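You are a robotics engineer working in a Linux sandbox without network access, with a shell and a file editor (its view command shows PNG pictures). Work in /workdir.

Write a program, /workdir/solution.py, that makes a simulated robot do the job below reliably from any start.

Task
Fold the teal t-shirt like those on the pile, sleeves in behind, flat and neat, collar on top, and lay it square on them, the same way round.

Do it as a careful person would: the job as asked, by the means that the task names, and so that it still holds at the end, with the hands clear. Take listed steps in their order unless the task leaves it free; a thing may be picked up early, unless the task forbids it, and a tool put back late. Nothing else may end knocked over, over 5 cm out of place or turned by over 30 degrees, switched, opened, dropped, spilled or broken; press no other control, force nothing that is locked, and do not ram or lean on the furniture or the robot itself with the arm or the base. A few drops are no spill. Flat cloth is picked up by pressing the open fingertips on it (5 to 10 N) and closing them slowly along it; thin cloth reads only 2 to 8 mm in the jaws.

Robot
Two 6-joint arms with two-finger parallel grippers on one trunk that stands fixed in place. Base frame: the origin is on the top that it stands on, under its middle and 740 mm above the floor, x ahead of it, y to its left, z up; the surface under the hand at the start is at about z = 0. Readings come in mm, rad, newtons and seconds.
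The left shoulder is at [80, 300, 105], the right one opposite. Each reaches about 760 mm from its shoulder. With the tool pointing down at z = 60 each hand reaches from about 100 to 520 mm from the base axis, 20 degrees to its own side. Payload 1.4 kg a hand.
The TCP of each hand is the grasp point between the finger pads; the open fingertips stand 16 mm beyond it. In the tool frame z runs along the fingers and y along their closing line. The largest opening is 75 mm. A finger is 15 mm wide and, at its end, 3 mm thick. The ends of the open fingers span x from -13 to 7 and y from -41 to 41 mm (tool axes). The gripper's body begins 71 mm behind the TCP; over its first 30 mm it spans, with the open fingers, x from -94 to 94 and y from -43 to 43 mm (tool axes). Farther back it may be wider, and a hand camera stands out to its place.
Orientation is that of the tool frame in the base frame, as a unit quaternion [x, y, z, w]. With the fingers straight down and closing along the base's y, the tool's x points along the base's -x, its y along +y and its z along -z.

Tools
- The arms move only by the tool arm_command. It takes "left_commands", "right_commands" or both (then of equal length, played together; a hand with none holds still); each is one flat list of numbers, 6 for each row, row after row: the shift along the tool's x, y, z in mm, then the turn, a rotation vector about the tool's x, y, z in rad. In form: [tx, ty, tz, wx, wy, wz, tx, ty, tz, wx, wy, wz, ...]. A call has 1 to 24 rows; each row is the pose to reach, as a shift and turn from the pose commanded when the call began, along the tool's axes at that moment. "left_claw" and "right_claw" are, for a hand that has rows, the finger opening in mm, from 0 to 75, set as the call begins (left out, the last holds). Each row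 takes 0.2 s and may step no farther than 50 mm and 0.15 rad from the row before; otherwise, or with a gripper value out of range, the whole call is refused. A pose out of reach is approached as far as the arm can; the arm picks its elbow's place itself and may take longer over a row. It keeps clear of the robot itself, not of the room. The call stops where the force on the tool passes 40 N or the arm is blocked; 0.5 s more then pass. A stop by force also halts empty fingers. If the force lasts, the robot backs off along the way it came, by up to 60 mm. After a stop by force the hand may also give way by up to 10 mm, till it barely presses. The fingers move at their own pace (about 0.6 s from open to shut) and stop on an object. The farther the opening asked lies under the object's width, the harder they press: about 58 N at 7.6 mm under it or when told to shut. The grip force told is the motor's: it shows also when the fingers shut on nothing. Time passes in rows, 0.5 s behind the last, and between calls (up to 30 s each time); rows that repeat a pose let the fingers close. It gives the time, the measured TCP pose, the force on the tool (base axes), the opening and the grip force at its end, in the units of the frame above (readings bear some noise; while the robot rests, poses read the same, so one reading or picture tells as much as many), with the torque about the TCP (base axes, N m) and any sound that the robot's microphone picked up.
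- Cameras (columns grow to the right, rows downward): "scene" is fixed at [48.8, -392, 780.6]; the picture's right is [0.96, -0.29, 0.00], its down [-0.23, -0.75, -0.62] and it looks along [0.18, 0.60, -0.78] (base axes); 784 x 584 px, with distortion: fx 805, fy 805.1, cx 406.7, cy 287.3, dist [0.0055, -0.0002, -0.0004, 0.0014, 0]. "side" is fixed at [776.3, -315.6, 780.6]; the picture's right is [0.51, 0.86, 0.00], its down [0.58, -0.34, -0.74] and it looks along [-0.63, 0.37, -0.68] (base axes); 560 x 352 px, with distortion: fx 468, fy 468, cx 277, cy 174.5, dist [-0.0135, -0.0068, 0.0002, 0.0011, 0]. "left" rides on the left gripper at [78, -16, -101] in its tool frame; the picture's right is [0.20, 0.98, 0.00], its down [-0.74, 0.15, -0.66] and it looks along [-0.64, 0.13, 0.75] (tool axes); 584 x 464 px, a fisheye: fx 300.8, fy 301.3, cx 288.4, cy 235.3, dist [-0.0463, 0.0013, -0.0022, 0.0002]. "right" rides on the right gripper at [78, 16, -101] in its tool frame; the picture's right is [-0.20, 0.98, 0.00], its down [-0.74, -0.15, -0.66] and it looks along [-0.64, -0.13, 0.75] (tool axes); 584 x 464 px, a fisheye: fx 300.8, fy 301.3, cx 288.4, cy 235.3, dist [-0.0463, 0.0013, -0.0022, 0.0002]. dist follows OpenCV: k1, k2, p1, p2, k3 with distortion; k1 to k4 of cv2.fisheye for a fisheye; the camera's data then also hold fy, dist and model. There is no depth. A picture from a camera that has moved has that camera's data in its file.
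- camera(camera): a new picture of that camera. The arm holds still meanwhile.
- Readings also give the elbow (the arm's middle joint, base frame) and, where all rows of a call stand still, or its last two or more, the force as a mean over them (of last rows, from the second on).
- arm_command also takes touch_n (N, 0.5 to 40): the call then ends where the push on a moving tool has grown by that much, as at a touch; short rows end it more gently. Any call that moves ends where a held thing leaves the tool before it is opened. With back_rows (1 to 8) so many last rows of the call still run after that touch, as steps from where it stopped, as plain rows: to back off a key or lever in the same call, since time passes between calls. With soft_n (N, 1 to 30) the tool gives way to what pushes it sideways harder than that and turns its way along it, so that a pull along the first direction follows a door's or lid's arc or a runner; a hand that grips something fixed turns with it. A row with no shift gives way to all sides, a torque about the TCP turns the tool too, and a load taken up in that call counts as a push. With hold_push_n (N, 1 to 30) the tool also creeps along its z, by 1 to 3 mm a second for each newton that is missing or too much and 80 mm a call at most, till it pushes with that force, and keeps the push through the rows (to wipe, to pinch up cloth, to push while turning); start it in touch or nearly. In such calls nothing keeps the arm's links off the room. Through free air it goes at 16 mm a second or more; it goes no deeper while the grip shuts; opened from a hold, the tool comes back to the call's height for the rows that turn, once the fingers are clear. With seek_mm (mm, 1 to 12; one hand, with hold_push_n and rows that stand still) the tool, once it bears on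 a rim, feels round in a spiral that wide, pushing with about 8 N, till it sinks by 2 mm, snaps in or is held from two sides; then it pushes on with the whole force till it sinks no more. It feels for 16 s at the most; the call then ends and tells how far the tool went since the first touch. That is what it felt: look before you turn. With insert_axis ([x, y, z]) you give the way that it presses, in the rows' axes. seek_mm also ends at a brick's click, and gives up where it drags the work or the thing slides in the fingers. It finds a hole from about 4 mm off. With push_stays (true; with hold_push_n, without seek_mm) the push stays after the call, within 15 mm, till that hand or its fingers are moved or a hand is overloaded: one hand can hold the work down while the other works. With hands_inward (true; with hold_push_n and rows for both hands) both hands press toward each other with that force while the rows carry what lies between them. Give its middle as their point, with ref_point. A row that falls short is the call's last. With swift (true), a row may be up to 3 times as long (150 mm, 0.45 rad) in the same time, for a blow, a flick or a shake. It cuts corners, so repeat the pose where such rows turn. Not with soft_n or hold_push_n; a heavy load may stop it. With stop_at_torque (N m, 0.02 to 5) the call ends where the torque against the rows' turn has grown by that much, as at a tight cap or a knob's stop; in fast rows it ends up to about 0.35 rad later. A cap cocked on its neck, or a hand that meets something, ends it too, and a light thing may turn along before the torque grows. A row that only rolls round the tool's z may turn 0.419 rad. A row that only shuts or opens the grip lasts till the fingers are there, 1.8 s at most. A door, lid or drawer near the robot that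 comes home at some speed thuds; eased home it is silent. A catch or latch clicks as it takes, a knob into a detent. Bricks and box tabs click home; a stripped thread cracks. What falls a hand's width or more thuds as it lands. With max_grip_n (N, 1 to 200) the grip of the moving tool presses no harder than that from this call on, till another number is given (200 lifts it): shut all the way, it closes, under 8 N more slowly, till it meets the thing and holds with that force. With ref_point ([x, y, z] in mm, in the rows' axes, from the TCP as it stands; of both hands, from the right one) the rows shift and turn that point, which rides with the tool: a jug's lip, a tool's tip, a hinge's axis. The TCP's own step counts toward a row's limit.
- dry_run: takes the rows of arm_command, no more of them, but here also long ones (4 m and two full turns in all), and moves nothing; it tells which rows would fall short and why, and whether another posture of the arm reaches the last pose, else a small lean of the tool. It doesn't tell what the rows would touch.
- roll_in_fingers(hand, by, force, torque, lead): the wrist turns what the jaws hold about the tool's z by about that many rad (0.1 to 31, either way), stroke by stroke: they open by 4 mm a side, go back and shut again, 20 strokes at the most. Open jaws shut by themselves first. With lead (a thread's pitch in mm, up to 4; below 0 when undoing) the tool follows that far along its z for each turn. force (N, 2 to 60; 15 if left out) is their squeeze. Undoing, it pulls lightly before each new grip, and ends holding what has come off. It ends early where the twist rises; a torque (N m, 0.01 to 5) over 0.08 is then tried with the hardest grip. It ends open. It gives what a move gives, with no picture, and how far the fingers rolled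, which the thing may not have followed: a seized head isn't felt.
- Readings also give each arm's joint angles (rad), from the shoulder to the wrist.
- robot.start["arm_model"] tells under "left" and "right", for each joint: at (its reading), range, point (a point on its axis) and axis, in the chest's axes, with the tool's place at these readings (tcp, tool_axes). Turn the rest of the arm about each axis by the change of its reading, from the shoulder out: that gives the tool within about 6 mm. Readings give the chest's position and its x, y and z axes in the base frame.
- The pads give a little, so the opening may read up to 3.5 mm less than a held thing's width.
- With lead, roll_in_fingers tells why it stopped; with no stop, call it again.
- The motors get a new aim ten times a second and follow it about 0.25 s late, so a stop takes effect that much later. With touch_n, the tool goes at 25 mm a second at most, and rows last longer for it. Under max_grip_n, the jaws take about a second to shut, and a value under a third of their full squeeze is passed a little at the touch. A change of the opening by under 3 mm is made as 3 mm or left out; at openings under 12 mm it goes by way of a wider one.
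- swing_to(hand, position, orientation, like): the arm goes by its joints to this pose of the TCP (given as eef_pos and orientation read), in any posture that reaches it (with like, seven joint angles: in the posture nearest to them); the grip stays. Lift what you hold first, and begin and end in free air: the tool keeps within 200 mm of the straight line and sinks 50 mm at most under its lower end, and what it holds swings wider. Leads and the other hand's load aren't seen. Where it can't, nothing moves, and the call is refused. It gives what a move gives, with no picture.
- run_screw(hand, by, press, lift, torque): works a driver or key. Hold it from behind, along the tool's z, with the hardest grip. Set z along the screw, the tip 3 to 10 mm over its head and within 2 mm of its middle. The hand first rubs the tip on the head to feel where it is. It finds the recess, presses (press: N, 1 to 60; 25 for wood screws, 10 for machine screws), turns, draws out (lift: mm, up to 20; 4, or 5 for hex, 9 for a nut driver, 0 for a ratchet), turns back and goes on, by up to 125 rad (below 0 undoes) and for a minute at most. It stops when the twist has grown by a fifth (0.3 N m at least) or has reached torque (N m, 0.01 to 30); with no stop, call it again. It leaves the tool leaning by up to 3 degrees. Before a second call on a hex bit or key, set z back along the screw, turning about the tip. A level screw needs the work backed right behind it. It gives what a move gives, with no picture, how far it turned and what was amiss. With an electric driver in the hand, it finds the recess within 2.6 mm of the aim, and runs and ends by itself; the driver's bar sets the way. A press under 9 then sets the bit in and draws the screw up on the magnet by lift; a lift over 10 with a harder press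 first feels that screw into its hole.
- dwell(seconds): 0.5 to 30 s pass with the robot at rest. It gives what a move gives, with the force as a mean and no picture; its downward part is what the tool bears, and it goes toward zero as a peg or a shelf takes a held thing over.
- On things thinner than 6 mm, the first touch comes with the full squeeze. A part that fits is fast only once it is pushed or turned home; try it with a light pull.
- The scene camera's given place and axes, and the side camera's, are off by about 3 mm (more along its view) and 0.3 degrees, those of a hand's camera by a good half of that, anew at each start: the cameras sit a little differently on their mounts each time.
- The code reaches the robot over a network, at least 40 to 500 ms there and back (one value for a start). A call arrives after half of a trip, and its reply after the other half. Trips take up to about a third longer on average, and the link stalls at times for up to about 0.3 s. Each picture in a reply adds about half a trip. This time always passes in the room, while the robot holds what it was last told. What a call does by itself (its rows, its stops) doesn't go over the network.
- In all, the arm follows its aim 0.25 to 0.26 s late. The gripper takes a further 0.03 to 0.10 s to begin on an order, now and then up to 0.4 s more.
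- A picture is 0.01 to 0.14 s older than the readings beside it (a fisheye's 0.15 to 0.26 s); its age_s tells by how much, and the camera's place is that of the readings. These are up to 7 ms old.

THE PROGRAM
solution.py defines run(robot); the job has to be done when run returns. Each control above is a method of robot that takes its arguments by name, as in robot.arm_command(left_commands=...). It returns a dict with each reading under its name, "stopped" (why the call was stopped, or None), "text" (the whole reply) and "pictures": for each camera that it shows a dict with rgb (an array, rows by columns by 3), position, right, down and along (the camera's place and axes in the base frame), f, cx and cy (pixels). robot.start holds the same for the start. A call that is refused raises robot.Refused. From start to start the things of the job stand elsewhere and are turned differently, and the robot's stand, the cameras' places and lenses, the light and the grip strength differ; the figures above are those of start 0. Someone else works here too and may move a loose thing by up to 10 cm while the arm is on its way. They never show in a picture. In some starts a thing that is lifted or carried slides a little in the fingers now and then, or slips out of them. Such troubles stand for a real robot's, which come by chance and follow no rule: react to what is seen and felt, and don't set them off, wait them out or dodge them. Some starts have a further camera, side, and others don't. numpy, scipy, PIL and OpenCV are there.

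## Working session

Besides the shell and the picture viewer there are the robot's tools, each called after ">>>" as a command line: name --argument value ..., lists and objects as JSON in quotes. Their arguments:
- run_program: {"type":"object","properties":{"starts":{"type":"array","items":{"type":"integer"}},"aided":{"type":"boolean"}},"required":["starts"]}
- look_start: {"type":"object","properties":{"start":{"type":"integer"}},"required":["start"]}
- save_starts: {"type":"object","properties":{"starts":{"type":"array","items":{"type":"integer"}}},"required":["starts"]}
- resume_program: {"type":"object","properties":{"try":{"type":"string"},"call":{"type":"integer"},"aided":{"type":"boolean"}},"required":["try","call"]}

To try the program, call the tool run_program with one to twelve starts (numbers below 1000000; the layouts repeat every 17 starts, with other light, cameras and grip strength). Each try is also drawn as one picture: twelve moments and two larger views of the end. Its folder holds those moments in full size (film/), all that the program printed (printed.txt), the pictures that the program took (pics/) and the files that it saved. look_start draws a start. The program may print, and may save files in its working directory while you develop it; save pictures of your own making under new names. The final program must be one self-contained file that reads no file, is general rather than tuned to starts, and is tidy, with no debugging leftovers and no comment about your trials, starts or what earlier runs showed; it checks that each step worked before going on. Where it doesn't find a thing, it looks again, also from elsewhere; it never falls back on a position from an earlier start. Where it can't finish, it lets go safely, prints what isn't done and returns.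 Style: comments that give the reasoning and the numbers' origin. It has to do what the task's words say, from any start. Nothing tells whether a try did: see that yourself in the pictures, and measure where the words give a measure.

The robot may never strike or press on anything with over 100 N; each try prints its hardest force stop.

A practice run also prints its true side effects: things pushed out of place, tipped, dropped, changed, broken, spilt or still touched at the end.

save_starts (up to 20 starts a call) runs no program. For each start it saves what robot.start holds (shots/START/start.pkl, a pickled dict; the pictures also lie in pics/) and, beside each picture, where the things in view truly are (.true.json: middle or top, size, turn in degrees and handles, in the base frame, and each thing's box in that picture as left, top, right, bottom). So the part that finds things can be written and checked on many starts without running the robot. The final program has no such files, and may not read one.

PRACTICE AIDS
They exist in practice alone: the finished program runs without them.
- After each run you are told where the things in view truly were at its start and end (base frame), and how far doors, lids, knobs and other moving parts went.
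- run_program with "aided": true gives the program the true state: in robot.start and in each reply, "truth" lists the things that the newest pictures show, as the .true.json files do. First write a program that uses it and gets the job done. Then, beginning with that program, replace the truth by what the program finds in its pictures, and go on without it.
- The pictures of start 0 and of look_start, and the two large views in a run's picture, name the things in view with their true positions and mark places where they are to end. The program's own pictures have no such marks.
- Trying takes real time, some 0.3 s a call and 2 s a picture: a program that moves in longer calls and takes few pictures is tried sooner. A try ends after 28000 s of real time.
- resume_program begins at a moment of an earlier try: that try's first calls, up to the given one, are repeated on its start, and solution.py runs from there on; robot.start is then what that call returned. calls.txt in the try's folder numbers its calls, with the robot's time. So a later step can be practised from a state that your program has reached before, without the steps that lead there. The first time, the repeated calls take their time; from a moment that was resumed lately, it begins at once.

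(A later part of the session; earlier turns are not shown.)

>>> run_program --starts '[7,24,41,58,13,4,6,15,1033,500005,888888,12]' --aided true

```text
start 7: the program ran to its end; ended at 10 s after 12 calls; force stops 0; side effects: none; picture: runs/006_start7/film.png
truly, at the start (base frame, mm): teal t-shirt middle [353.0, 84.0, 2.0], its own corners (two of the hem, then the upper outer ends) [[89.0, -23.0, 2.0], [364.0, -193.0, 7.0], [628.0, 45.0, 3.0], [202.0, 316.0, 2.0]], the middle of its top edge [462.0, 255.0, 2.0], 100% lying open; folded yellow t-shirt middle [423.0, -302.0, 31.0], turned -16.0 degrees; folded red t-shirt middle [435.0, -297.0, 10.0], turned -18.0 degrees; starch tin middle [177.0, 559.0, 159.0], turned -45.0 degrees
truly, at the end (base frame, mm): teal t-shirt middle [353.0, 84.0, 2.0], its own corners (two of the hem, then the upper outer ends) [[89.0, -23.0, 2.0], [364.0, -193.0, 7.0], [628.0, 45.0, 3.0], [202.0, 316.0, 2.0]], the middle of its top edge [462.0, 255.0, 2.0], 100% lying open; folded yellow t-shirt middle [423.0, -302.0, 31.0], turned -16.0 degrees; folded red t-shirt middle [435.0, -297.0, 10.0], turned -18.0 degrees
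  look l t 2.3 tip [379.2 215.4 122.5] lag [ 0.3  0.4 -1.2] [0.1 0.3 0.2] F [-3.8  1.3 -3. ] gap 0.0 43.1
  look r t 2.3 tip [ 380.1 -214.2  122.9] lag [ 0.8  0.1 -1.1] [ 0.   0.1 -0.1] F [4.2 1.4 2. ] gap 0.0 39.2
cut short: None ['left hand out of reach, approached as far as the arm can: row 5 (row 5: the arm would meet the other arm; short by 18.0 mm and 0.0 rad)']
  look l t 4.5 tip [226.3 122.2 130.8] lag [0. 0. 0.] [0. 0. 0.] F [ 1.6 -0.9 -1.3] gap 0.0 43.2
  look r t 4.5 tip [ 207.9 -119.2  129.3] lag [0. 0. 0.] [0. 0. 0.] F [3.9 3.3 2.3] gap 0.0 39.3
  look l t 6.5 tip [160.1 161.5 128.5] lag [ 1.4  0.3 -0.8] [-0.1 -0.4 -0.1] F [ 2.  -2.3  2.3] gap 0.0 43.1
  look r t 6.5 tip [ 159.5 -159.6  130.9] lag [1.1 0.5 0.4] [ 0.  -0.1  0.2] F [2.7 1.9 1.9] gap 0.0 39.1
  look l t 9.4 tip [405.6 101.7 103.1] lag [-0.3  0.8  1.5] [ 0.2 -0.3  0.1] F [ 0.4 -0.4  0.4] gap 0.0 43.2
  look r t 9.4 tip [ 406.9 -102.6  102.8] lag [ 0.4 -1.4  1.4] [-0.1 -0.2 -0.3] F [ 0.6  0.5 -1.6] gap 0.0 38.9
rough (235, -117, 60.0 deg) 76.17817 0.4
fine (228, -108, 57.7 deg) [0.98, 1.0, 0.86, 0.98, 0.87, 0.94, 0.76, 0.62, 0.7, 0.68, 0.94, 0.97] 0.8
truth (226, -108, 57.0 deg)
left [ 0.7 -1.8  2.5  2.3  2.6  0.8] [ 1.4 -1.8  7.9] [14.3 -0.6 -1.9]
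right [ 0.2 -0.8  0.8  0.4  0.   1.2] [ 1.7 -3.1  8.1] [4.6 0.8 1.4]

start 24: the program ran to its end; ended at 11 s after 12 calls; force stops 0; side effects: none; picture: runs/006_start24/film.png
truly, at the start (base frame, mm): teal t-shirt middle [353.0, 84.0, 2.0], its own corners (two of the hem, then the upper outer ends) [[89.0, -23.0, 2.0], [364.0, -193.0, 7.0], [628.0, 45.0, 3.0], [202.0, 316.0, 2.0]], the middle of its top edge [462.0, 255.0, 2.0], 100% lying open; folded yellow t-shirt middle [423.0, -302.0, 31.0], turned -16.0 degrees; folded red t-shirt middle [435.0, -297.0, 10.0], turned -18.0 degrees; starch tin middle [177.0, 559.0, 159.0], turned -45.0 degrees
truly, at the end (base frame, mm): teal t-shirt middle [353.0, 84.0, 2.0], its own corners (two of the hem, then the upper outer ends) [[89.0, -23.0, 2.0], [364.0, -193.0, 7.0], [628.0, 45.0, 3.0], [202.0, 316.0, 2.0]], the middle of its top edge [462.0, 255.0, 2.0], 100% lying open; folded yellow t-shirt middle [423.0, -302.0, 31.0], turned -16.0 degrees; folded red t-shirt middle [435.0, -297.0, 10.0], turned -18.0 degrees
  look l t 2.3 tip [379.7 215.6 122.5] lag [ 0.5  0.5 -1.2] [0.  0.2 0.2] F [ 5.2 -0.1  0.6] gap 0.0 43.1
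  look r t 2.3 tip [ 380.1 -213.8  122.8] lag [ 0.7  0.4 -1.1] [ 0.1  0.1 -0.2] F [8.  1.8 2.1] gap 0.0 43.1
cut short: None ['left hand out of reach, approached as far as the arm can: row 5 (row 5: the arm would meet the other arm; short by 18.0 mm and 0.0 rad)']
  look l t 5.0 tip [227.3 123.4 131.1] lag [0. 0. 0.] [0. 0. 0.] F [ 2.5 -1.3  1. ] gap 0.0 42.8
  look r t 5.0 tip [ 209.2 -118.2  129.9] lag [0. 0. 0.] [0. 0. 0.] F [3.3 2.6 1.7] gap 0.0 43.7
  look l t 7.3 tip [159.  159.3 130. ] lag [ 0.7 -0.7 -0. ] [-0.1 -0.1 -0.1] F [ 1.7 -1.   2. ] gap 0.0 42.7
  look r t 7.3 tip [ 160.4 -161.8  131.3] lag [ 1.5 -0.5  0.6] [ 0.1 -0.2  0.1] F [1.1 1.9 0.5] gap 0.0 43.3
  look l t 10.4 tip [407.2 101.3 101.9] lag [0.4 0.6 1. ] [ 0.1 -0.2  0.1] F [-6.4  1.7 -3.4] gap 0.0 42.9
  look r t 10.4 tip [ 405.2 -105.4   98.7] lag [-0.6 -2.7 -0.7] [-0.3 -0.  -0.2] F [-6.8 -3.3 -3.4] gap 0.0 43.4
rough (235, -117, 60.0 deg) 84.1297 0.4
fine (229, -111, 57.7 deg) [1.0, 1.0, 0.87, 0.94, 0.91, 0.96, 0.91, 0.93, 0.92, 0.91, 0.93, 0.97] 0.7
truth (226, -108, 57.0 deg)
left [ 0.7 -1.8  2.7  2.4  2.7  0.9] [ 1.3 -1.8  7.7] [13.8 -2.4 -2.4]
right [ 0.1 -0.9  1.1  0.2  0.1  1.2] [ 1.6 -2.9  8.1] [ 5.5 -0.4  0.6]

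start 41: the program ran to its end; ended at 12 s after 12 calls; force stops 0; side effects: none; picture: runs/006_start41/film.png
truly, at the start (base frame, mm): teal t-shirt middle [353.0, 84.0, 2.0], its own corners (two of the hem, then the upper outer ends) [[89.0, -23.0, 2.0], [364.0, -193.0, 7.0], [628.0, 45.0, 3.0], [202.0, 316.0, 2.0]], the middle of its top edge [462.0, 255.0, 2.0], 100% lying open; folded yellow t-shirt middle [423.0, -302.0, 31.0], turned -16.0 degrees; folded red t-shirt middle [435.0, -297.0, 10.0], turned -18.0 degrees; starch tin middle [177.0, 559.0, 159.0], turned -45.0 degrees
truly, at the end (base frame, mm): teal t-shirt middle [353.0, 84.0, 2.0], its own corners (two of the hem, then the upper outer ends) [[89.0, -23.0, 2.0], [364.0, -193.0, 7.0], [628.0, 45.0, 3.0], [202.0, 316.0, 2.0]], the middle of its top edge [462.0, 255.0, 2.0], 100% lying open; folded yellow t-shirt middle [423.0, -302.0, 31.0], turned -16.0 degrees; folded red t-shirt middle [435.0, -297.0, 10.0], turned -18.0 degrees
  look l t 2.4 tip [380.2 215.6 124.2] lag [ 0.7  0.5 -0.4] [-0.   0.1  0.2] F [ 7.  -3.2  2. ] gap 0.0 42.5
  look r t 2.4 tip [ 379.  -213.6  123.1] lag [ 0.1  0.5 -1. ] [ 0.1  0.  -0.2] F [ 0.  -0.5 -0.4] gap 0.0 42.3
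cut short: None ['left hand out of reach, approached as far as the arm can: row 5 (row 5: the arm would meet the other arm; short by 17.0 mm and 0.0 rad)']
  look l t 5.1 tip [224.8 123.2 130.8] lag [0. 0. 0.] [0. 0. 0.] F [ 1.5  1.2 -1.3] gap 0.0 42.4
  look r t 5.1 tip [ 208.9 -119.9  130.1] lag [0. 0. 0.] [0. 0. 0.] F [2.9 3.9 3.3] gap 0.0 42.5
  look l t 7.6 tip [159.7 160.7 129.7] lag [ 1.1 -0.1 -0.2] [-0.  -0.2 -0.1] F [ 0.2 -1.4  2. ] gap 0.0 42.5
  look r t 7.6 tip [ 159.4 -159.6  130.1] lag [0.9 0.5 0. ] [-0.1 -0.3  0.2] F [2.  2.  2.9] gap 0.0 42.7
  look l t 11.0 tip [406.2 100.7 101.1] lag [-0.1  0.3  0.6] [ 0.  -0.2 -0.1] F [-6.5  3.5 -3.5] gap 0.0 42.0
  look r t 11.0 tip [ 405.7 -103.3  102.9] lag [-0.4 -1.7  1.4] [-0.3 -0.1 -0.4] F [-2.3 -0.7  0. ] gap 0.0 42.0
rough (235, -117, 60.0 deg) 86.58838 0.3
fine (227, -110, 57.7 deg) [1.0, 1.0, 0.91, 0.99, 0.98, 0.96, 1.0, 0.89, 0.99, 0.86, 0.94, 0.93] 0.6
truth (226, -108, 57.0 deg)
left [ 0.7 -1.7  2.7  2.4  2.5  0.9] [ 1.4 -1.8  7.8] [14.5 -3.7 -2.1]
right [ 0.2 -1.   0.7  0.9 -0.   0.9] [ 1.8 -2.8  8.6] [ 0.1 -0.6  1.9]

start 58: the program ran to its end; ended at 9 s after 12 calls; force stops 0; side effects: none; picture: runs/006_start58/film.png
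truly, at the start (base frame, mm): teal t-shirt middle [353.0, 84.0, 2.0], its own corners (two of the hem, then the upper outer ends) [[89.0, -23.0, 2.0], [364.0, -193.0, 7.0], [628.0, 45.0, 3.0], [202.0, 316.0, 2.0]], the middle of its top edge [462.0, 255.0, 2.0], 100% lying open; folded yellow t-shirt middle [423.0, -302.0, 31.0], turned -16.0 degrees; folded red t-shirt middle [435.0, -297.0, 10.0], turned -18.0 degrees; starch tin middle [177.0, 559.0, 159.0], turned -45.0 degrees
truly, at the end (base frame, mm): teal t-shirt middle [353.0, 84.0, 2.0], its own corners (two of the hem, then the upper outer ends) [[89.0, -23.0, 2.0], [364.0, -193.0, 7.0], [628.0, 45.0, 3.0], [202.0, 316.0, 2.0]], the middle of its top edge [462.0, 255.0, 2.0], 100% lying open; folded yellow t-shirt middle [423.0, -302.0, 31.0], turned -16.0 degrees; folded red t-shirt middle [435.0, -297.0, 10.0], turned -18.0 degrees
  look l t 2.1 tip [379.3 214.9 122.8] lag [ 0.2  0.3 -1.1] [0.  0.2 0.1] F [ 0.5  0.3 -0.6] gap 0.0 43.2
  look r t 2.1 tip [ 378.9 -214.1  123.8] lag [ 0.   0.4 -0.6] [ 0.1  0.1 -0. ] F [-5.6 -1.1 -3.5] gap 0.0 39.7
cut short: None ['left hand out of reach, approached as far as the arm can: row 5 (row 5: the arm would meet the other arm; short by 17.0 mm and 0.0 rad)']
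  look l t 4.1 tip [224.9 123.6 131.3] lag [0. 0. 0.] [0. 0. 0.] F [ 3.7 -1.5  1.2] gap 0.0 42.7
  look r t 4.1 tip [ 211.1 -120.2  130.1] lag [0. 0. 0.] [0. 0. 0.] F [3.3 1.9 2.4] gap 0.0 39.4
  look l t 5.9 tip [159.7 160.5 129.4] lag [ 1.   0.  -0.3] [-0.1 -0.3 -0.2] F [ 2.7 -1.3  2.7] gap 0.0 43.2
  look r t 5.9 tip [ 159.2 -158.9  129.8] lag [ 0.8  1.1 -0.1] [ 0.2 -0.4 -0.1] F [1.9 4.3 3.4] gap 0.0 39.1
  look l t 8.3 tip [406.  100.8 102.1] lag [-0.3  0.5  1.1] [ 0.2 -0.1  0.1] F [ 2.3 -2.4  1. ] gap 0.0 43.0
  look r t 8.3 tip [ 404.3 -104.4  100.8] lag [-1.1 -2.   0.4] [-0.3 -0.1 -0.4] F [-6.9 -3.7 -3.4] gap 0.0 39.9
rough (235, -117, 60.0 deg) 87.23067 0.4
fine (227, -110, 57.7 deg) [0.99, 0.99, 0.86, 1.0, 0.92, 0.94, 1.0, 0.91, 0.99, 0.86, 0.91, 0.96] 0.7
truth (226, -108, 57.0 deg)
left [ 0.7 -1.5  2.6  2.1  2.6  0.9] [ 1.4 -1.9  8.1] [14.  -3.9 -2.1]
right [ 0.2 -1.   1.2  0.1  0.   0.9] [ 1.6 -2.9  7.9] [3.3 0.3 0.2]

start 13: the program ran to its end; ended at 14 s after 12 calls; force stops 0; side effects: none; picture: runs/006_start13/film.png
truly, at the start (base frame, mm): teal t-shirt middle [337.0, 104.0, 2.0], its own corners (two of the hem, then the upper outer ends) [[53.0, 81.0, 2.0], [269.0, -172.0, 2.0], [588.0, -14.0, 3.0], [261.0, 370.0, 3.0]], the middle of its top edge [491.0, 236.0, 2.0], 100% lying open; folded yellow t-shirt middle [475.0, -335.0, 31.0], turned -13.0 degrees; folded red t-shirt middle [487.0, -330.0, 10.0], turned -16.0 degrees; starch tin middle [177.0, 559.0, 159.0], turned -45.0 degrees
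truly, at the end (base frame, mm): teal t-shirt middle [337.0, 104.0, 2.0], its own corners (two of the hem, then the upper outer ends) [[53.0, 81.0, 2.0], [269.0, -172.0, 2.0], [588.0, -14.0, 3.0], [261.0, 370.0, 3.0]], the middle of its top edge [491.0, 236.0, 2.0], 100% lying open; folded yellow t-shirt middle [475.0, -335.0, 31.0], turned -13.0 degrees; folded red t-shirt middle [487.0, -330.0, 10.0], turned -16.0 degrees
  look l t 2.4 tip [378.  213.7 122.2] lag [-0.4 -0.4 -1.3] [-0.   0.4  0.2] F [-5.5  1.8 -3.7] gap 0.0 41.7
  look r t 2.4 tip [ 379.5 -214.8  123.3] lag [ 0.4 -0.1 -0.9] [ 0.   0.1 -0.2] F [ 0.3  0.  -0.9] gap 0.0 38.8
cut short: None ['left hand out of reach, approached as far as the arm can: row 5 (row 5: the arm would meet the other arm; short by 9.0 mm and 0.0 rad)']
  look l t 5.6 tip [217.6 122.7 129.4] lag [0. 0. 0.] [0. 0. 0.] F [ 2.9 -2.1  2.1] gap 0.0 42.1
  look r t 5.6 tip [ 210.2 -120.5  130.1] lag [0. 0. 0.] [0. 0. 0.] F [ 2.5 -0.3  0.1] gap 0.0 38.6
  look l t 8.6 tip [159.8 159.7 130.7] lag [ 1.1 -0.5  0.4] [ 0.1 -0.5 -0.1] F [ 0.3  0.4 -1. ] gap 0.0 41.7
  look r t 8.6 tip [ 158.7 -159.4  130.9] lag [0.6 0.7 0.4] [-0.1 -0.2  0.1] F [1.3 3.1 3.5] gap 0.0 38.8
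  look l t 12.2 tip [404.6  99.6 102.5] lag [-0.9 -0.2  1.3] [ 0.1 -0.3  0.1] F [-1.8 -0.2  0. ] gap 0.0 41.7
  look r t 12.2 tip [ 405.4 -104.5   98.7] lag [-0.5 -2.3 -0.7] [-0.2  0.1 -0.1] F [-5.1 -2.6 -2. ] gap 0.0 39.1
rough (153, -49, 40.0 deg) 77.26316 0.3
fine (156, -46, 40.5 deg) [0.74, 0.98, 0.93, 0.99, 0.94, 0.96, 0.73, 0.61, 0.8, 0.72, 1.0, 0.9] 0.5
truth (161, -46, 40.5 deg)
left [ 0.3 -1.6  1.5  0.4  0.4 -0.8] [ 2.1 -3.   7.8] [-0.2 -1.2 -1. ]
right [-0.  -1.6  1.4 -1.9 -0.6  1.7] [ 1.7 -2.9  7.9] [-4.8 -1.  -1.9]

start 4: the program ran to its end; ended at 12 s after 12 calls; force stops 0; side effects: none; picture: runs/006_start4/film.png
truly, at the start (base frame, mm): teal t-shirt middle [402.0, 90.0, 2.0], its own corners (two of the hem, then the upper outer ends) [[134.0, 189.0, 2.0], [223.0, -132.0, 2.0], [579.0, -123.0, 3.0], [445.0, 363.0, 3.0]], the middle of its top edge [597.0, 143.0, 2.0], 100% lying open; folded yellow t-shirt middle [348.0, -330.0, 31.0], turned -66.0 degrees; folded red t-shirt middle [360.0, -333.0, 10.0], turned -69.0 degrees; button tin middle [670.0, -460.0, 146.0], turned -90.0 degrees; starch tin middle [670.0, 520.0, 159.0], turned -90.0 degrees; soap tin middle [670.0, 650.0, 139.0], turned -90.0 degrees
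truly, at the end (base frame, mm): teal t-shirt middle [402.0, 90.0, 2.0], its own corners (two of the hem, then the upper outer ends) [[134.0, 189.0, 2.0], [223.0, -132.0, 2.0], [579.0, -123.0, 3.0], [445.0, 363.0, 3.0]], the middle of its top edge [597.0, 143.0, 2.0], 100% lying open; folded yellow t-shirt middle [348.0, -330.0, 31.0], turned -66.0 degrees; folded red t-shirt middle [360.0, -333.0, 10.0], turned -69.0 degrees; button tin middle [670.0, -460.0, 146.0], turned -90.0 degrees
  look l t 2.3 tip [379.7 213.8 121.6] lag [ 0.5 -0.3 -1.7] [-0.1  0.2  0.3] F [ 1.6 -1.1 -0.1] gap 0.0 38.8
  look r t 2.3 tip [ 380.  -216.1  121.9] lag [ 0.7 -0.7 -1.5] [-0.   0.2 -0.2] F [ 1.5  0.4 -0.8] gap 0.0 34.0
cut short: None ['left hand out of reach, approached as far as the arm can: row 5 (row 5: the arm would meet the other arm; short by 9.0 mm and 0.0 rad)']
  look l t 5.1 tip [219.4 123.8 130.6] lag [0. 0. 0.] [0. 0. 0.] F [ 3.2 -4.3  2.6] gap 0.0 38.1
  look r t 5.1 tip [ 210.9 -120.   129.8] lag [0. 0. 0.] [0. 0. 0.] F [2.6 1.7 1.5] gap 0.0 33.8
  look l t 7.5 tip [158.8 157.6 130.8] lag [ 0.7 -1.5  0.4] [ 0.1 -0.3 -0.1] F [ 3.6 -2.9  1.7] gap 0.0 38.3
  look r t 7.5 tip [ 157.  -159.3  129.9] lag [-0.2  0.8 -0.1] [ 0.2 -0.3  0.2] F [2.6 3.  3.3] gap 0.0 33.8
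  look l t 10.7 tip [405.3 102.2  99.7] lag [-0.5  1.2 -0.2] [ 0.3 -0.2  0.2] F [-2.  -1.9 -0.5] gap 0.0 37.8
  look r t 10.7 tip [ 402.6 -101.7  101. ] lag [-1.9 -0.8  0.5] [-0.1  0.1 -0.1] F [-3.3 -2.1 -1.1] gap 0.0 33.8
rough (181, 32, 15.0 deg) 86.073296 0.3
fine (178, 29, 15.4 deg) [0.95, 1.0, 1.0, 0.7, 0.97, 0.93, 0.94, 0.97, 0.89, 0.96, 0.94, 0.96] 0.6
truth (178, 28, 15.3 deg)
left [-0.4 -1.5  1.6 -0.1 -1.5  1. ] [ 1.7 -2.6  8.2] [ 1.6  3.3 -1.2]
right [-0.4 -1.1  1.7  2.  -1.8  2.5] [ 1.9 -2.6  7.9] [12.7 -2.2  0.6]

start 6: the program ran to its end; ended at 11 s after 12 calls; force stops 0; side effects: none; picture: runs/006_start6/film.png
truly, at the start (base frame, mm): teal t-shirt middle [328.0, -55.0, 2.0], its own corners (two of the hem, then the upper outer ends) [[56.0, 32.0, 2.0], [159.0, -285.0, 2.0], [514.0, -260.0, 3.0], [359.0, 220.0, 3.0]], the middle of its top edge [521.0, 7.0, 2.0], 100% lying open; starch tin middle [570.0, 370.0, 159.0], turned -90.0 degrees; soap tin middle [570.0, 500.0, 139.0], turned -90.0 degrees; folded yellow t-shirt middle [261.0, -517.0, 31.0], turned -116.0 degrees; folded red t-shirt middle [265.0, -524.0, 10.0], turned -119.0 degrees; button tin middle [570.0, -610.0, 146.0], turned -90.0 degrees
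truly, at the end (base frame, mm): teal t-shirt middle [328.0, -55.0, 2.0], its own corners (two of the hem, then the upper outer ends) [[56.0, 32.0, 2.0], [159.0, -285.0, 2.0], [514.0, -260.0, 3.0], [359.0, 220.0, 3.0]], the middle of its top edge [521.0, 7.0, 2.0], 100% lying open; starch tin middle [570.0, 370.0, 159.0], turned -90.0 degrees; soap tin middle [570.0, 500.0, 139.0], turned -90.0 degrees; folded yellow t-shirt middle [261.0, -517.0, 31.0], turned -116.0 degrees
  look l t 2.1 tip [377.9 215.5 121.2] lag [-0.4  0.5 -1.9] [0.1 0.2 0.2] F [ 6.2 -1.7  1.7] gap 0.0 39.7
  look r t 2.1 tip [ 381.2 -213.7  122.9] lag [ 1.2  0.5 -1. ] [ 0.   0.1 -0.2] F [7.  3.  2.1] gap 0.0 40.2
cut short: None ['left hand out of reach, approached as far as the arm can: row 5 (row 5: the arm would meet the other arm; short by 14.0 mm and 0.0 rad)']
  look l t 4.8 tip [222.1 122.3 129.4] lag [0. 0. 0.] [0. 0. 0.] F [-1.2  2.9 -2.6] gap 0.0 40.3
  look r t 4.8 tip [ 209.6 -121.3  129.4] lag [0. 0. 0.] [0. 0. 0.] F [-1.   0.3  0.7] gap 0.0 40.7
  look l t 7.2 tip [161.8 160.2 134. ] lag [ 2.2 -0.2  2. ] [-0.2 -0.2 -0.1] F [ 2.1 -4.   1.8] gap 0.0 39.7
  look r t 7.2 tip [ 159.7 -159.6  129.7] lag [ 1.1  0.6 -0.2] [-0.  -0.2  0.3] F [1.7 1.9 1.1] gap 0.0 39.6
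  look l t 10.1 tip [405.7 105.3 102.5] lag [-0.4  2.7  1.2] [ 0.1 -0.1  0.2] F [-7.1  3.4 -2.8] gap 0.0 40.3
  look r t 10.1 tip [ 402.1 -101.8  101.5] lag [-2.1 -0.9  0.7] [-0.2  0.  -0.3] F [-6.  -1.5 -2.7] gap 0.0 40.1
rough (110, -124, 20.0 deg) 86.89081 0.4
fine (107, -126, 17.8 deg) [0.97, 0.92, 1.0, 0.96, 0.84, 0.98, 1.0, 0.96, 0.78, 0.92, 0.88, 0.96] 0.7
truth (108, -126, 17.9 deg)
left [ 0.3 -1.7  2.2 -1.   0.  -3.7] [ 1.7 -2.4  7.8] [ 2.4 -4.6 -2.6]
right [ 0.2 -1.4  1.1  1.5  0.9  2.5] [ 2.1 -2.5  8.3] [6.2 0.5 0.9]

start 15: the program ran to its end; ended at 8 s after 12 calls; force stops 0; side effects: none; picture: runs/006_start15/film.png
truly, at the start (base frame, mm): teal t-shirt middle [378.0, 57.0, 2.0], its own corners (two of the hem, then the upper outer ends) [[213.0, 290.0, 2.0], [105.0, -25.0, 2.0], [405.0, -219.0, 3.0], [568.0, 259.0, 3.0]], the middle of its top edge [570.0, -9.0, 2.0], 100% lying open; folded yellow t-shirt middle [271.0, -352.0, 31.0], turned -65.0 degrees; folded red t-shirt middle [283.0, -356.0, 10.0], turned -68.0 degrees; starch tin middle [620.0, 470.0, 159.0], turned -90.0 degrees; button tin middle [620.0, -510.0, 146.0], turned -90.0 degrees; soap tin middle [620.0, 600.0, 139.0], turned -90.0 degrees
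truly, at the end (base frame, mm): teal t-shirt middle [378.0, 57.0, 2.0], its own corners (two of the hem, then the upper outer ends) [[213.0, 290.0, 2.0], [105.0, -25.0, 2.0], [405.0, -219.0, 3.0], [568.0, 259.0, 3.0]], the middle of its top edge [570.0, -9.0, 2.0], 100% lying open; folded yellow t-shirt middle [271.0, -352.0, 31.0], turned -65.0 degrees; folded red t-shirt middle [283.0, -356.0, 10.0], turned -68.0 degrees; starch tin middle [620.0, 470.0, 159.0], turned -90.0 degrees
  look l t 2.2 tip [377.5 214.  122.9] lag [-0.6 -0.3 -1. ] [-0.1  0.2  0. ] F [-0.8  0.9 -2.4] gap 0.0 41.2
  look r t 2.2 tip [ 378.8 -214.2  122.9] lag [ 0.   0.2 -1. ] [-0.1  0.3 -0.2] F [-4.3 -0.9 -3. ] gap 0.0 37.7
cut short: None ['left hand out of reach, approached as far as the arm can: row 5 (row 5: the arm would meet the other arm; short by 13.0 mm and 0.0 rad)']
  look l t 4.0 tip [223.5 121.3 131.8] lag [0. 0. 0.] [0. 0. 0.] F [ 0.4 -2.4  1.1] gap 0.0 42.0
  look r t 4.0 tip [ 207.2 -121.2  129.8] lag [0. 0. 0.] [0. 0. 0.] F [3.2 2.9 3.1] gap 0.0 37.9
  look l t 5.7 tip [159.2 161.2 129.8] lag [ 0.9  0.3 -0.1] [ 0.  -0.2 -0. ] F [ 1.9 -2.7  2.7] gap 0.0 41.8
  look r t 5.7 tip [ 160.8 -158.6  130.2] lag [1.7 1.  0.1] [-0.  -0.1  0.1] F [ 1.4  1.4 -0.3] gap 0.0 37.6
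  look l t 7.9 tip [406.  101.4 102.1] lag [-0.2  0.7  1.1] [ 0.2 -0.2  0. ] F [-6.8  2.8 -3. ] gap 0.0 41.3
  look r t 7.9 tip [ 406.8 -100.9  103.2] lag [ 0.3 -0.5  1.6] [-0.2 -0.1 -0.2] F [-7.  -2.9 -3.1] gap 0.0 38.0
rough (166, 132, 340.0 deg) 78.49861 0.3
fine (157, 129, 341.0 deg) [0.99, 1.0, 0.87, 0.98, 0.82, 0.84, 0.92, 1.0, 0.72, 0.98, 0.94, 0.98] 0.6
truth (159, 132, -19.0 deg)
left [-0.1 -1.1  1.6  2.2 -1.5  1.1] [ 2.2 -2.4  8.6] [13.1  4.6  1. ]
right [ 0.1 -2.   1.9  0.9  0.9 -0.7] [ 1.7 -1.8  9. ] [ 3.4  0.9 -0.3]

start 1033: the program ran to its end; ended at 11 s after 12 calls; force stops 0; side effects: none; picture: runs/006_start1033/film.png
truly, at the start (base frame, mm): teal t-shirt middle [337.0, 104.0, 2.0], its own corners (two of the hem, then the upper outer ends) [[53.0, 81.0, 2.0], [269.0, -172.0, 2.0], [588.0, -14.0, 3.0], [261.0, 370.0, 3.0]], the middle of its top edge [491.0, 236.0, 2.0], 100% lying open; folded yellow t-shirt middle [475.0, -335.0, 31.0], turned -13.0 degrees; folded red t-shirt middle [487.0, -330.0, 10.0], turned -16.0 degrees; starch tin middle [177.0, 559.0, 159.0], turned -45.0 degrees
truly, at the end (base frame, mm): teal t-shirt middle [337.0, 104.0, 2.0], its own corners (two of the hem, then the upper outer ends) [[53.0, 81.0, 2.0], [269.0, -172.0, 2.0], [588.0, -14.0, 3.0], [261.0, 370.0, 3.0]], the middle of its top edge [491.0, 236.0, 2.0], 100% lying open; folded yellow t-shirt middle [475.0, -335.0, 31.0], turned -13.0 degrees; folded red t-shirt middle [487.0, -330.0, 10.0], turned -16.0 degrees
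  look l t 2.2 tip [380.  215.7 123.4] lag [ 0.7  0.5 -0.8] [-0.   0.1  0.2] F [-3.1  0.5 -1.2] gap 0.0 42.4
  look r t 2.2 tip [ 379.1 -215.2  122.6] lag [ 0.3 -0.3 -1.2] [-0.1  0.2 -0.3] F [-3.6 -2.  -2.9] gap 0.0 43.1
cut short: None ['left hand out of reach, approached as far as the arm can: row 5 (row 5: the arm would meet the other arm; short by 15.0 mm and 0.0 rad)']
  look l t 4.8 tip [224.4 123.  130.4] lag [0. 0. 0.] [0. 0. 0.] F [ 2.6 -1.8  0.1] gap 0.0 43.0
  look r t 4.8 tip [ 210.  -119.4  130.1] lag [0. 0. 0.] [0. 0. 0.] F [1.6 2.6 1.7] gap 0.0 42.4
  look l t 7.1 tip [158.3 159.6 130.8] lag [ 0.5 -0.6  0.4] [ 0.  -0.2  0. ] F [ 1.8 -2.4  1.9] gap 0.0 42.0
  look r t 7.1 tip [ 158.3 -159.2  130.4] lag [0.5 0.7 0.2] [ 0.1 -0.3  0.1] F [1.6 4.2 3.5] gap 0.0 42.1
  look l t 10.1 tip [404.2 101.1 101.1] lag [-1.   0.5  0.5] [0.  0.1 0.2] F [-6.1  2.4 -2.7] gap 0.0 42.8
  look r t 10.1 tip [ 402.4 -103.5  100.3] lag [-1.9 -1.8  0.1] [-0.3  0.1 -0.1] F [-5.3 -3.2 -2. ] gap 0.0 42.1
rough (161, -49, 40.0 deg) 81.27721 0.3
fine (162, -46, 40.7 deg) [0.99, 1.0, 0.93, 0.98, 0.79, 0.95, 0.97, 0.67, 0.9, 0.75, 0.99, 0.84] 0.6
truth (161, -46, 40.5 deg)
left [ 0.2 -1.7  1.6  0.5  0.5 -0.9] [ 2.1 -2.6  8. ] [ 4.3 -1.5 -0.8]
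right [-0.2 -1.8  0.5 -0.7 -0.6  1.4] [ 2.  -2.8  8.8] [-3.6 -2.5  1.2]

start 500005: the program ran to its end; ended at 12 s after 12 calls; force stops 0; side effects: none; picture: runs/006_start500005/film.png
truly, at the start (base frame, mm): teal t-shirt middle [342.0, 78.0, 2.0], its own corners (two of the hem, then the upper outer ends) [[134.0, 273.0, 2.0], [91.0, -57.0, 2.0], [423.0, -187.0, 3.0], [489.0, 313.0, 3.0]], the middle of its top edge [543.0, 52.0, 2.0], 100% lying open; folded yellow t-shirt middle [381.0, -321.0, 31.0], turned -107.0 degrees; folded red t-shirt middle [388.0, -331.0, 10.0], turned -109.0 degrees; button tin middle [670.0, -460.0, 146.0], turned -90.0 degrees; starch tin middle [670.0, 520.0, 159.0], turned -90.0 degrees; soap tin middle [670.0, 650.0, 139.0], turned -90.0 degrees
truly, at the end (base frame, mm): teal t-shirt middle [342.0, 78.0, 2.0], its own corners (two of the hem, then the upper outer ends) [[134.0, 273.0, 2.0], [91.0, -57.0, 2.0], [423.0, -187.0, 3.0], [489.0, 313.0, 3.0]], the middle of its top edge [543.0, 52.0, 2.0], 100% lying open; folded yellow t-shirt middle [381.0, -321.0, 31.0], turned -107.0 degrees; folded red t-shirt middle [388.0, -331.0, 10.0], turned -109.0 degrees; button tin middle [670.0, -460.0, 146.0], turned -90.0 degrees
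  look l t 2.2 tip [379.1 215.3 122.8] lag [ 0.1  0.3 -1.1] [0.  0.2 0.2] F [ 6.  -1.2  2.1] gap 0.0 42.9
  look r t 2.2 tip [ 378.6 -214.4  123. ] lag [-0.1  0.  -1. ] [-0.1  0.2 -0.3] F [-3.5  0.2 -3.7] gap 0.0 39.8
cut short: stopped in row 5 (right hand): the arm was blocked (forearm on the other arm); the commanded pose is now the measured one ['left hand out of reach, approached as far as the arm can: row 5 (row 5: the arm would meet the other arm; short by 15.0 mm and 0.0 rad)']
  look l t 5.1 tip [224.  125.  132.5] lag [0. 0. 0.] [0. 0. 0.] F [ 2.2 -2.7  1.4] gap 0.0 43.4
  look r t 5.1 tip [ 217.3 -121.9  132. ] lag [0. 0. 0.] [0. 0. 0.] F [-1.8 -1.2 -1.9] gap 0.0 39.8
  look l t 7.6 tip [159.3 158.6 129.9] lag [ 0.9 -1.1 -0.1] [-0.2 -0.2  0.1] F [-2.5  1.8 -1.4] gap 0.0 43.0
  look r t 7.6 tip [ 159.8 -158.9  129.4] lag [ 1.1  0.8 -0.3] [ 0.2 -0.2  0.1] F [-0.2  0.9  1. ] gap 0.0 39.8
  look l t 10.8 tip [404.  101.1  97.9] lag [-1.2  0.5 -1.1] [ 0.2 -0.   0. ] F [ 4.3 -2.2  1.4] gap 0.0 42.7
  look r t 10.8 tip [ 404.6 -101.1   98.9] lag [-0.9 -0.6 -0.6] [-0.2 -0.   0. ] F [-6.4 -3.  -3.3] gap 0.0 39.7
rough (107, 101, 355.0 deg) 90.01075 0.3
fine (111, 108, 352.5 deg) [1.0, 1.0, 1.0, 0.98, 0.95, 0.93, 0.98, 0.99, 0.93, 0.97, 0.96, 0.97] 0.6
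truth (112, 108, -7.4 deg)
left [ 0.4 -1.6  1.3 -0.6  1.4 -0.3] [ 2.1 -2.7  7.8] [-3.4 -2.3 -1.5]
right [ 0.1 -1.4  2.   0.6 -0.2  1.6] [ 1.7 -2.3  8. ] [ 8.5  2.5 -1. ]

start 888888: the program ran to its end; ended at 10 s after 12 calls; force stops 0; side effects: none; picture: runs/006_start888888/film.png
truly, at the start (base frame, mm): teal t-shirt middle [377.0, 86.0, 2.0], its own corners (two of the hem, then the upper outer ends) [[105.0, 173.0, 2.0], [208.0, -144.0, 2.0], [563.0, -119.0, 3.0], [408.0, 361.0, 3.0]], the middle of its top edge [570.0, 148.0, 2.0], 100% lying open; folded yellow t-shirt middle [365.0, -392.0, 31.0], turned -100.0 degrees; folded red t-shirt middle [373.0, -406.0, 10.0], turned -102.0 degrees; button tin middle [620.0, -460.0, 146.0], turned -90.0 degrees; starch tin middle [620.0, 520.0, 159.0], turned -90.0 degrees; soap tin middle [620.0, 650.0, 139.0], turned -90.0 degrees
truly, at the end (base frame, mm): teal t-shirt middle [377.0, 86.0, 2.0], its own corners (two of the hem, then the upper outer ends) [[105.0, 173.0, 2.0], [208.0, -144.0, 2.0], [563.0, -119.0, 3.0], [408.0, 361.0, 3.0]], the middle of its top edge [570.0, 148.0, 2.0], 100% lying open; folded yellow t-shirt middle [365.0, -392.0, 31.0], turned -100.0 degrees; folded red t-shirt middle [373.0, -406.0, 10.0], turned -102.0 degrees; button tin middle [620.0, -460.0, 146.0], turned -90.0 degrees
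  look l t 2.2 tip [379.9 214.7 122.5] lag [ 0.5  0.  -1.3] [-0.   0.1  0.2] F [ 0.7  0.3 -1.8] gap 0.0 39.5
  look r t 2.2 tip [ 379.  -214.6  123.1] lag [ 0.1 -0.1 -1. ] [-0.1  0.2 -0. ] F [3.7 0.6 1.4] gap 0.0 38.3
cut short: None ['left hand out of reach, approached as far as the arm can: row 5 (row 5: the arm would meet the other arm; short by 9.0 mm and 0.0 rad)']
  look l t 4.5 tip [214.8 128.2 135. ] lag [0. 0. 0.] [0. 0. 0.] F [1.2 0.7 2.4] gap 0.0 39.4
  look r t 4.5 tip [ 215.  -126.1  133.2] lag [0. 0. 0.] [0. 0. 0.] F [ 7.5 -1.5  3.1] gap 0.0 38.1
  look l t 6.7 tip [162.9 154.9 126. ] lag [ 2.7 -3.  -2. ] [-0.  -0.3 -0.2] F [ 2.3 -2.9  2.8] gap 0.0 39.1
  look r t 6.7 tip [ 155.4 -154.9  127.4] lag [-1.1  2.9 -1.3] [-0.1 -0.2  1. ] F [ 0.6 -2.4 -1.3] gap 0.0 37.9
  look l t 9.5 tip [406.7  99.9 100.7] lag [ 0.1 -0.1  0.3] [ 0.1 -0.1  0.2] F [-4.2  2.7 -1.8] gap 0.0 39.4
  look r t 9.5 tip [401.8 -97.5 100.7] lag [-2.3  1.2  0.3] [-0.3  0.1  0.3] F [4.8 3.1 2.2] gap 0.0 37.5
rough (141, 32, 15.0 deg) 77.54785 0.4
fine (157, 15, 17.7 deg) [0.98, 1.0, 0.94, 0.86, 0.92, 0.88, 0.92, 0.8, 0.73, 0.88, 0.97, 0.94] 0.6
truth (156, 14, 17.9 deg)
left [-0.2 -1.4  1.  -3.7  0.4 -1.1] [ 2.  -3.5  8. ] [-13.3  -2.8  -2.4]
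right [ 0.3 -1.7  1.2 -1.9  1.7  0.7] [ 1.9 -2.9  7.9] [-7.2  3.4 -1.5]

start 12: the program ran to its end; ended at 14 s after 12 calls; force stops 0; side effects: none; picture: runs/006_start12/film.png
truly, at the start (base frame, mm): teal t-shirt middle [280.0, -7.0, 2.0], its own corners (two of the hem, then the upper outer ends) [[13.0, -108.0, 2.0], [290.0, -292.0, 2.0], [553.0, -51.0, 3.0], [133.0, 228.0, 3.0]], the middle of its top edge [392.0, 162.0, 2.0], 100% lying open; folded yellow t-shirt middle [421.0, -280.0, 31.0], turned -24.0 degrees; folded red t-shirt middle [431.0, -273.0, 10.0], turned -27.0 degrees; starch tin middle [177.0, 559.0, 159.0], turned -45.0 degrees
truly, at the end (base frame, mm): teal t-shirt middle [280.0, -7.0, 2.0], its own corners (two of the hem, then the upper outer ends) [[13.0, -108.0, 2.0], [290.0, -292.0, 2.0], [553.0, -51.0, 3.0], [133.0, 228.0, 3.0]], the middle of its top edge [392.0, 162.0, 2.0], 100% lying open; folded yellow t-shirt middle [421.0, -280.0, 31.0], turned -24.0 degrees; folded red t-shirt middle [431.0, -273.0, 10.0], turned -27.0 degrees
  look l t 2.5 tip [379.9 215.9 121.5] lag [ 0.6  0.7 -1.7] [0.  0.2 0.2] F [-0.8  0.2  0.6] gap 0.0 39.6
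  look r t 2.5 tip [ 379.3 -214.2  123. ] lag [ 0.3  0.2 -1. ] [-0.   0.1 -0.2] F [ 1.7  0.  -0.2] gap 0.0 39.8
cut short: None ['left hand out of reach, approached as far as the arm can: row 5 (row 5: the arm would meet the other arm; short by 16.0 mm and 0.0 rad)']
  look l t 5.6 tip [223.6 124.  133.6] lag [0. 0. 0.] [0. 0. 0.] F [0.2 2.7 0.2] gap 0.0 40.1
  look r t 5.6 tip [ 209.1 -120.   128.6] lag [0. 0. 0.] [0. 0. 0.] F [5.  3.4 2.9] gap 0.0 40.4
  look l t 8.6 tip [159.4 160.  128.1] lag [ 1.  -0.4 -1. ] [-0.  -0.1 -0. ] F [ 2.6 -0.6  2.1] gap 0.0 39.7
  look r t 8.6 tip [ 159.3 -160.2  131. ] lag [0.9 0.2 0.5] [-0.  -0.1  0.4] F [0.  3.2 1.9] gap 0.0 40.2
  look l t 12.2 tip [404.7 101.1 100.3] lag [-0.8  0.6  0.1] [ 0.3 -0.   0. ] F [-5.1  1.8 -3. ] gap 0.0 39.5
  look r t 12.2 tip [ 406.8 -102.6  102.6] lag [ 0.2 -1.3  1.3] [-0.4 -0.1 -0.2] F [4.7 3.6 2. ] gap 0.0 40.0
rough (155, -213, 60.0 deg) 78.72367 0.2
fine (150, -199, 56.8 deg) [0.98, 1.0, 1.0, 0.94, 0.93, 0.93, 0.8, 0.73, 0.7, 0.7, 0.97, 0.95] 0.5
truth (152, -200, 56.4 deg)
left [ 0.6 -1.6  1.6  0.9  3.8 -1.2] [ 1.9 -2.5  8.2] [-0.6 -7.  -0. ]
right [ 0.2 -1.3  1.2  0.7  0.1  2. ] [ 1.7 -2.4  8.4] [ 1.5 -0.2  0.9]
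```

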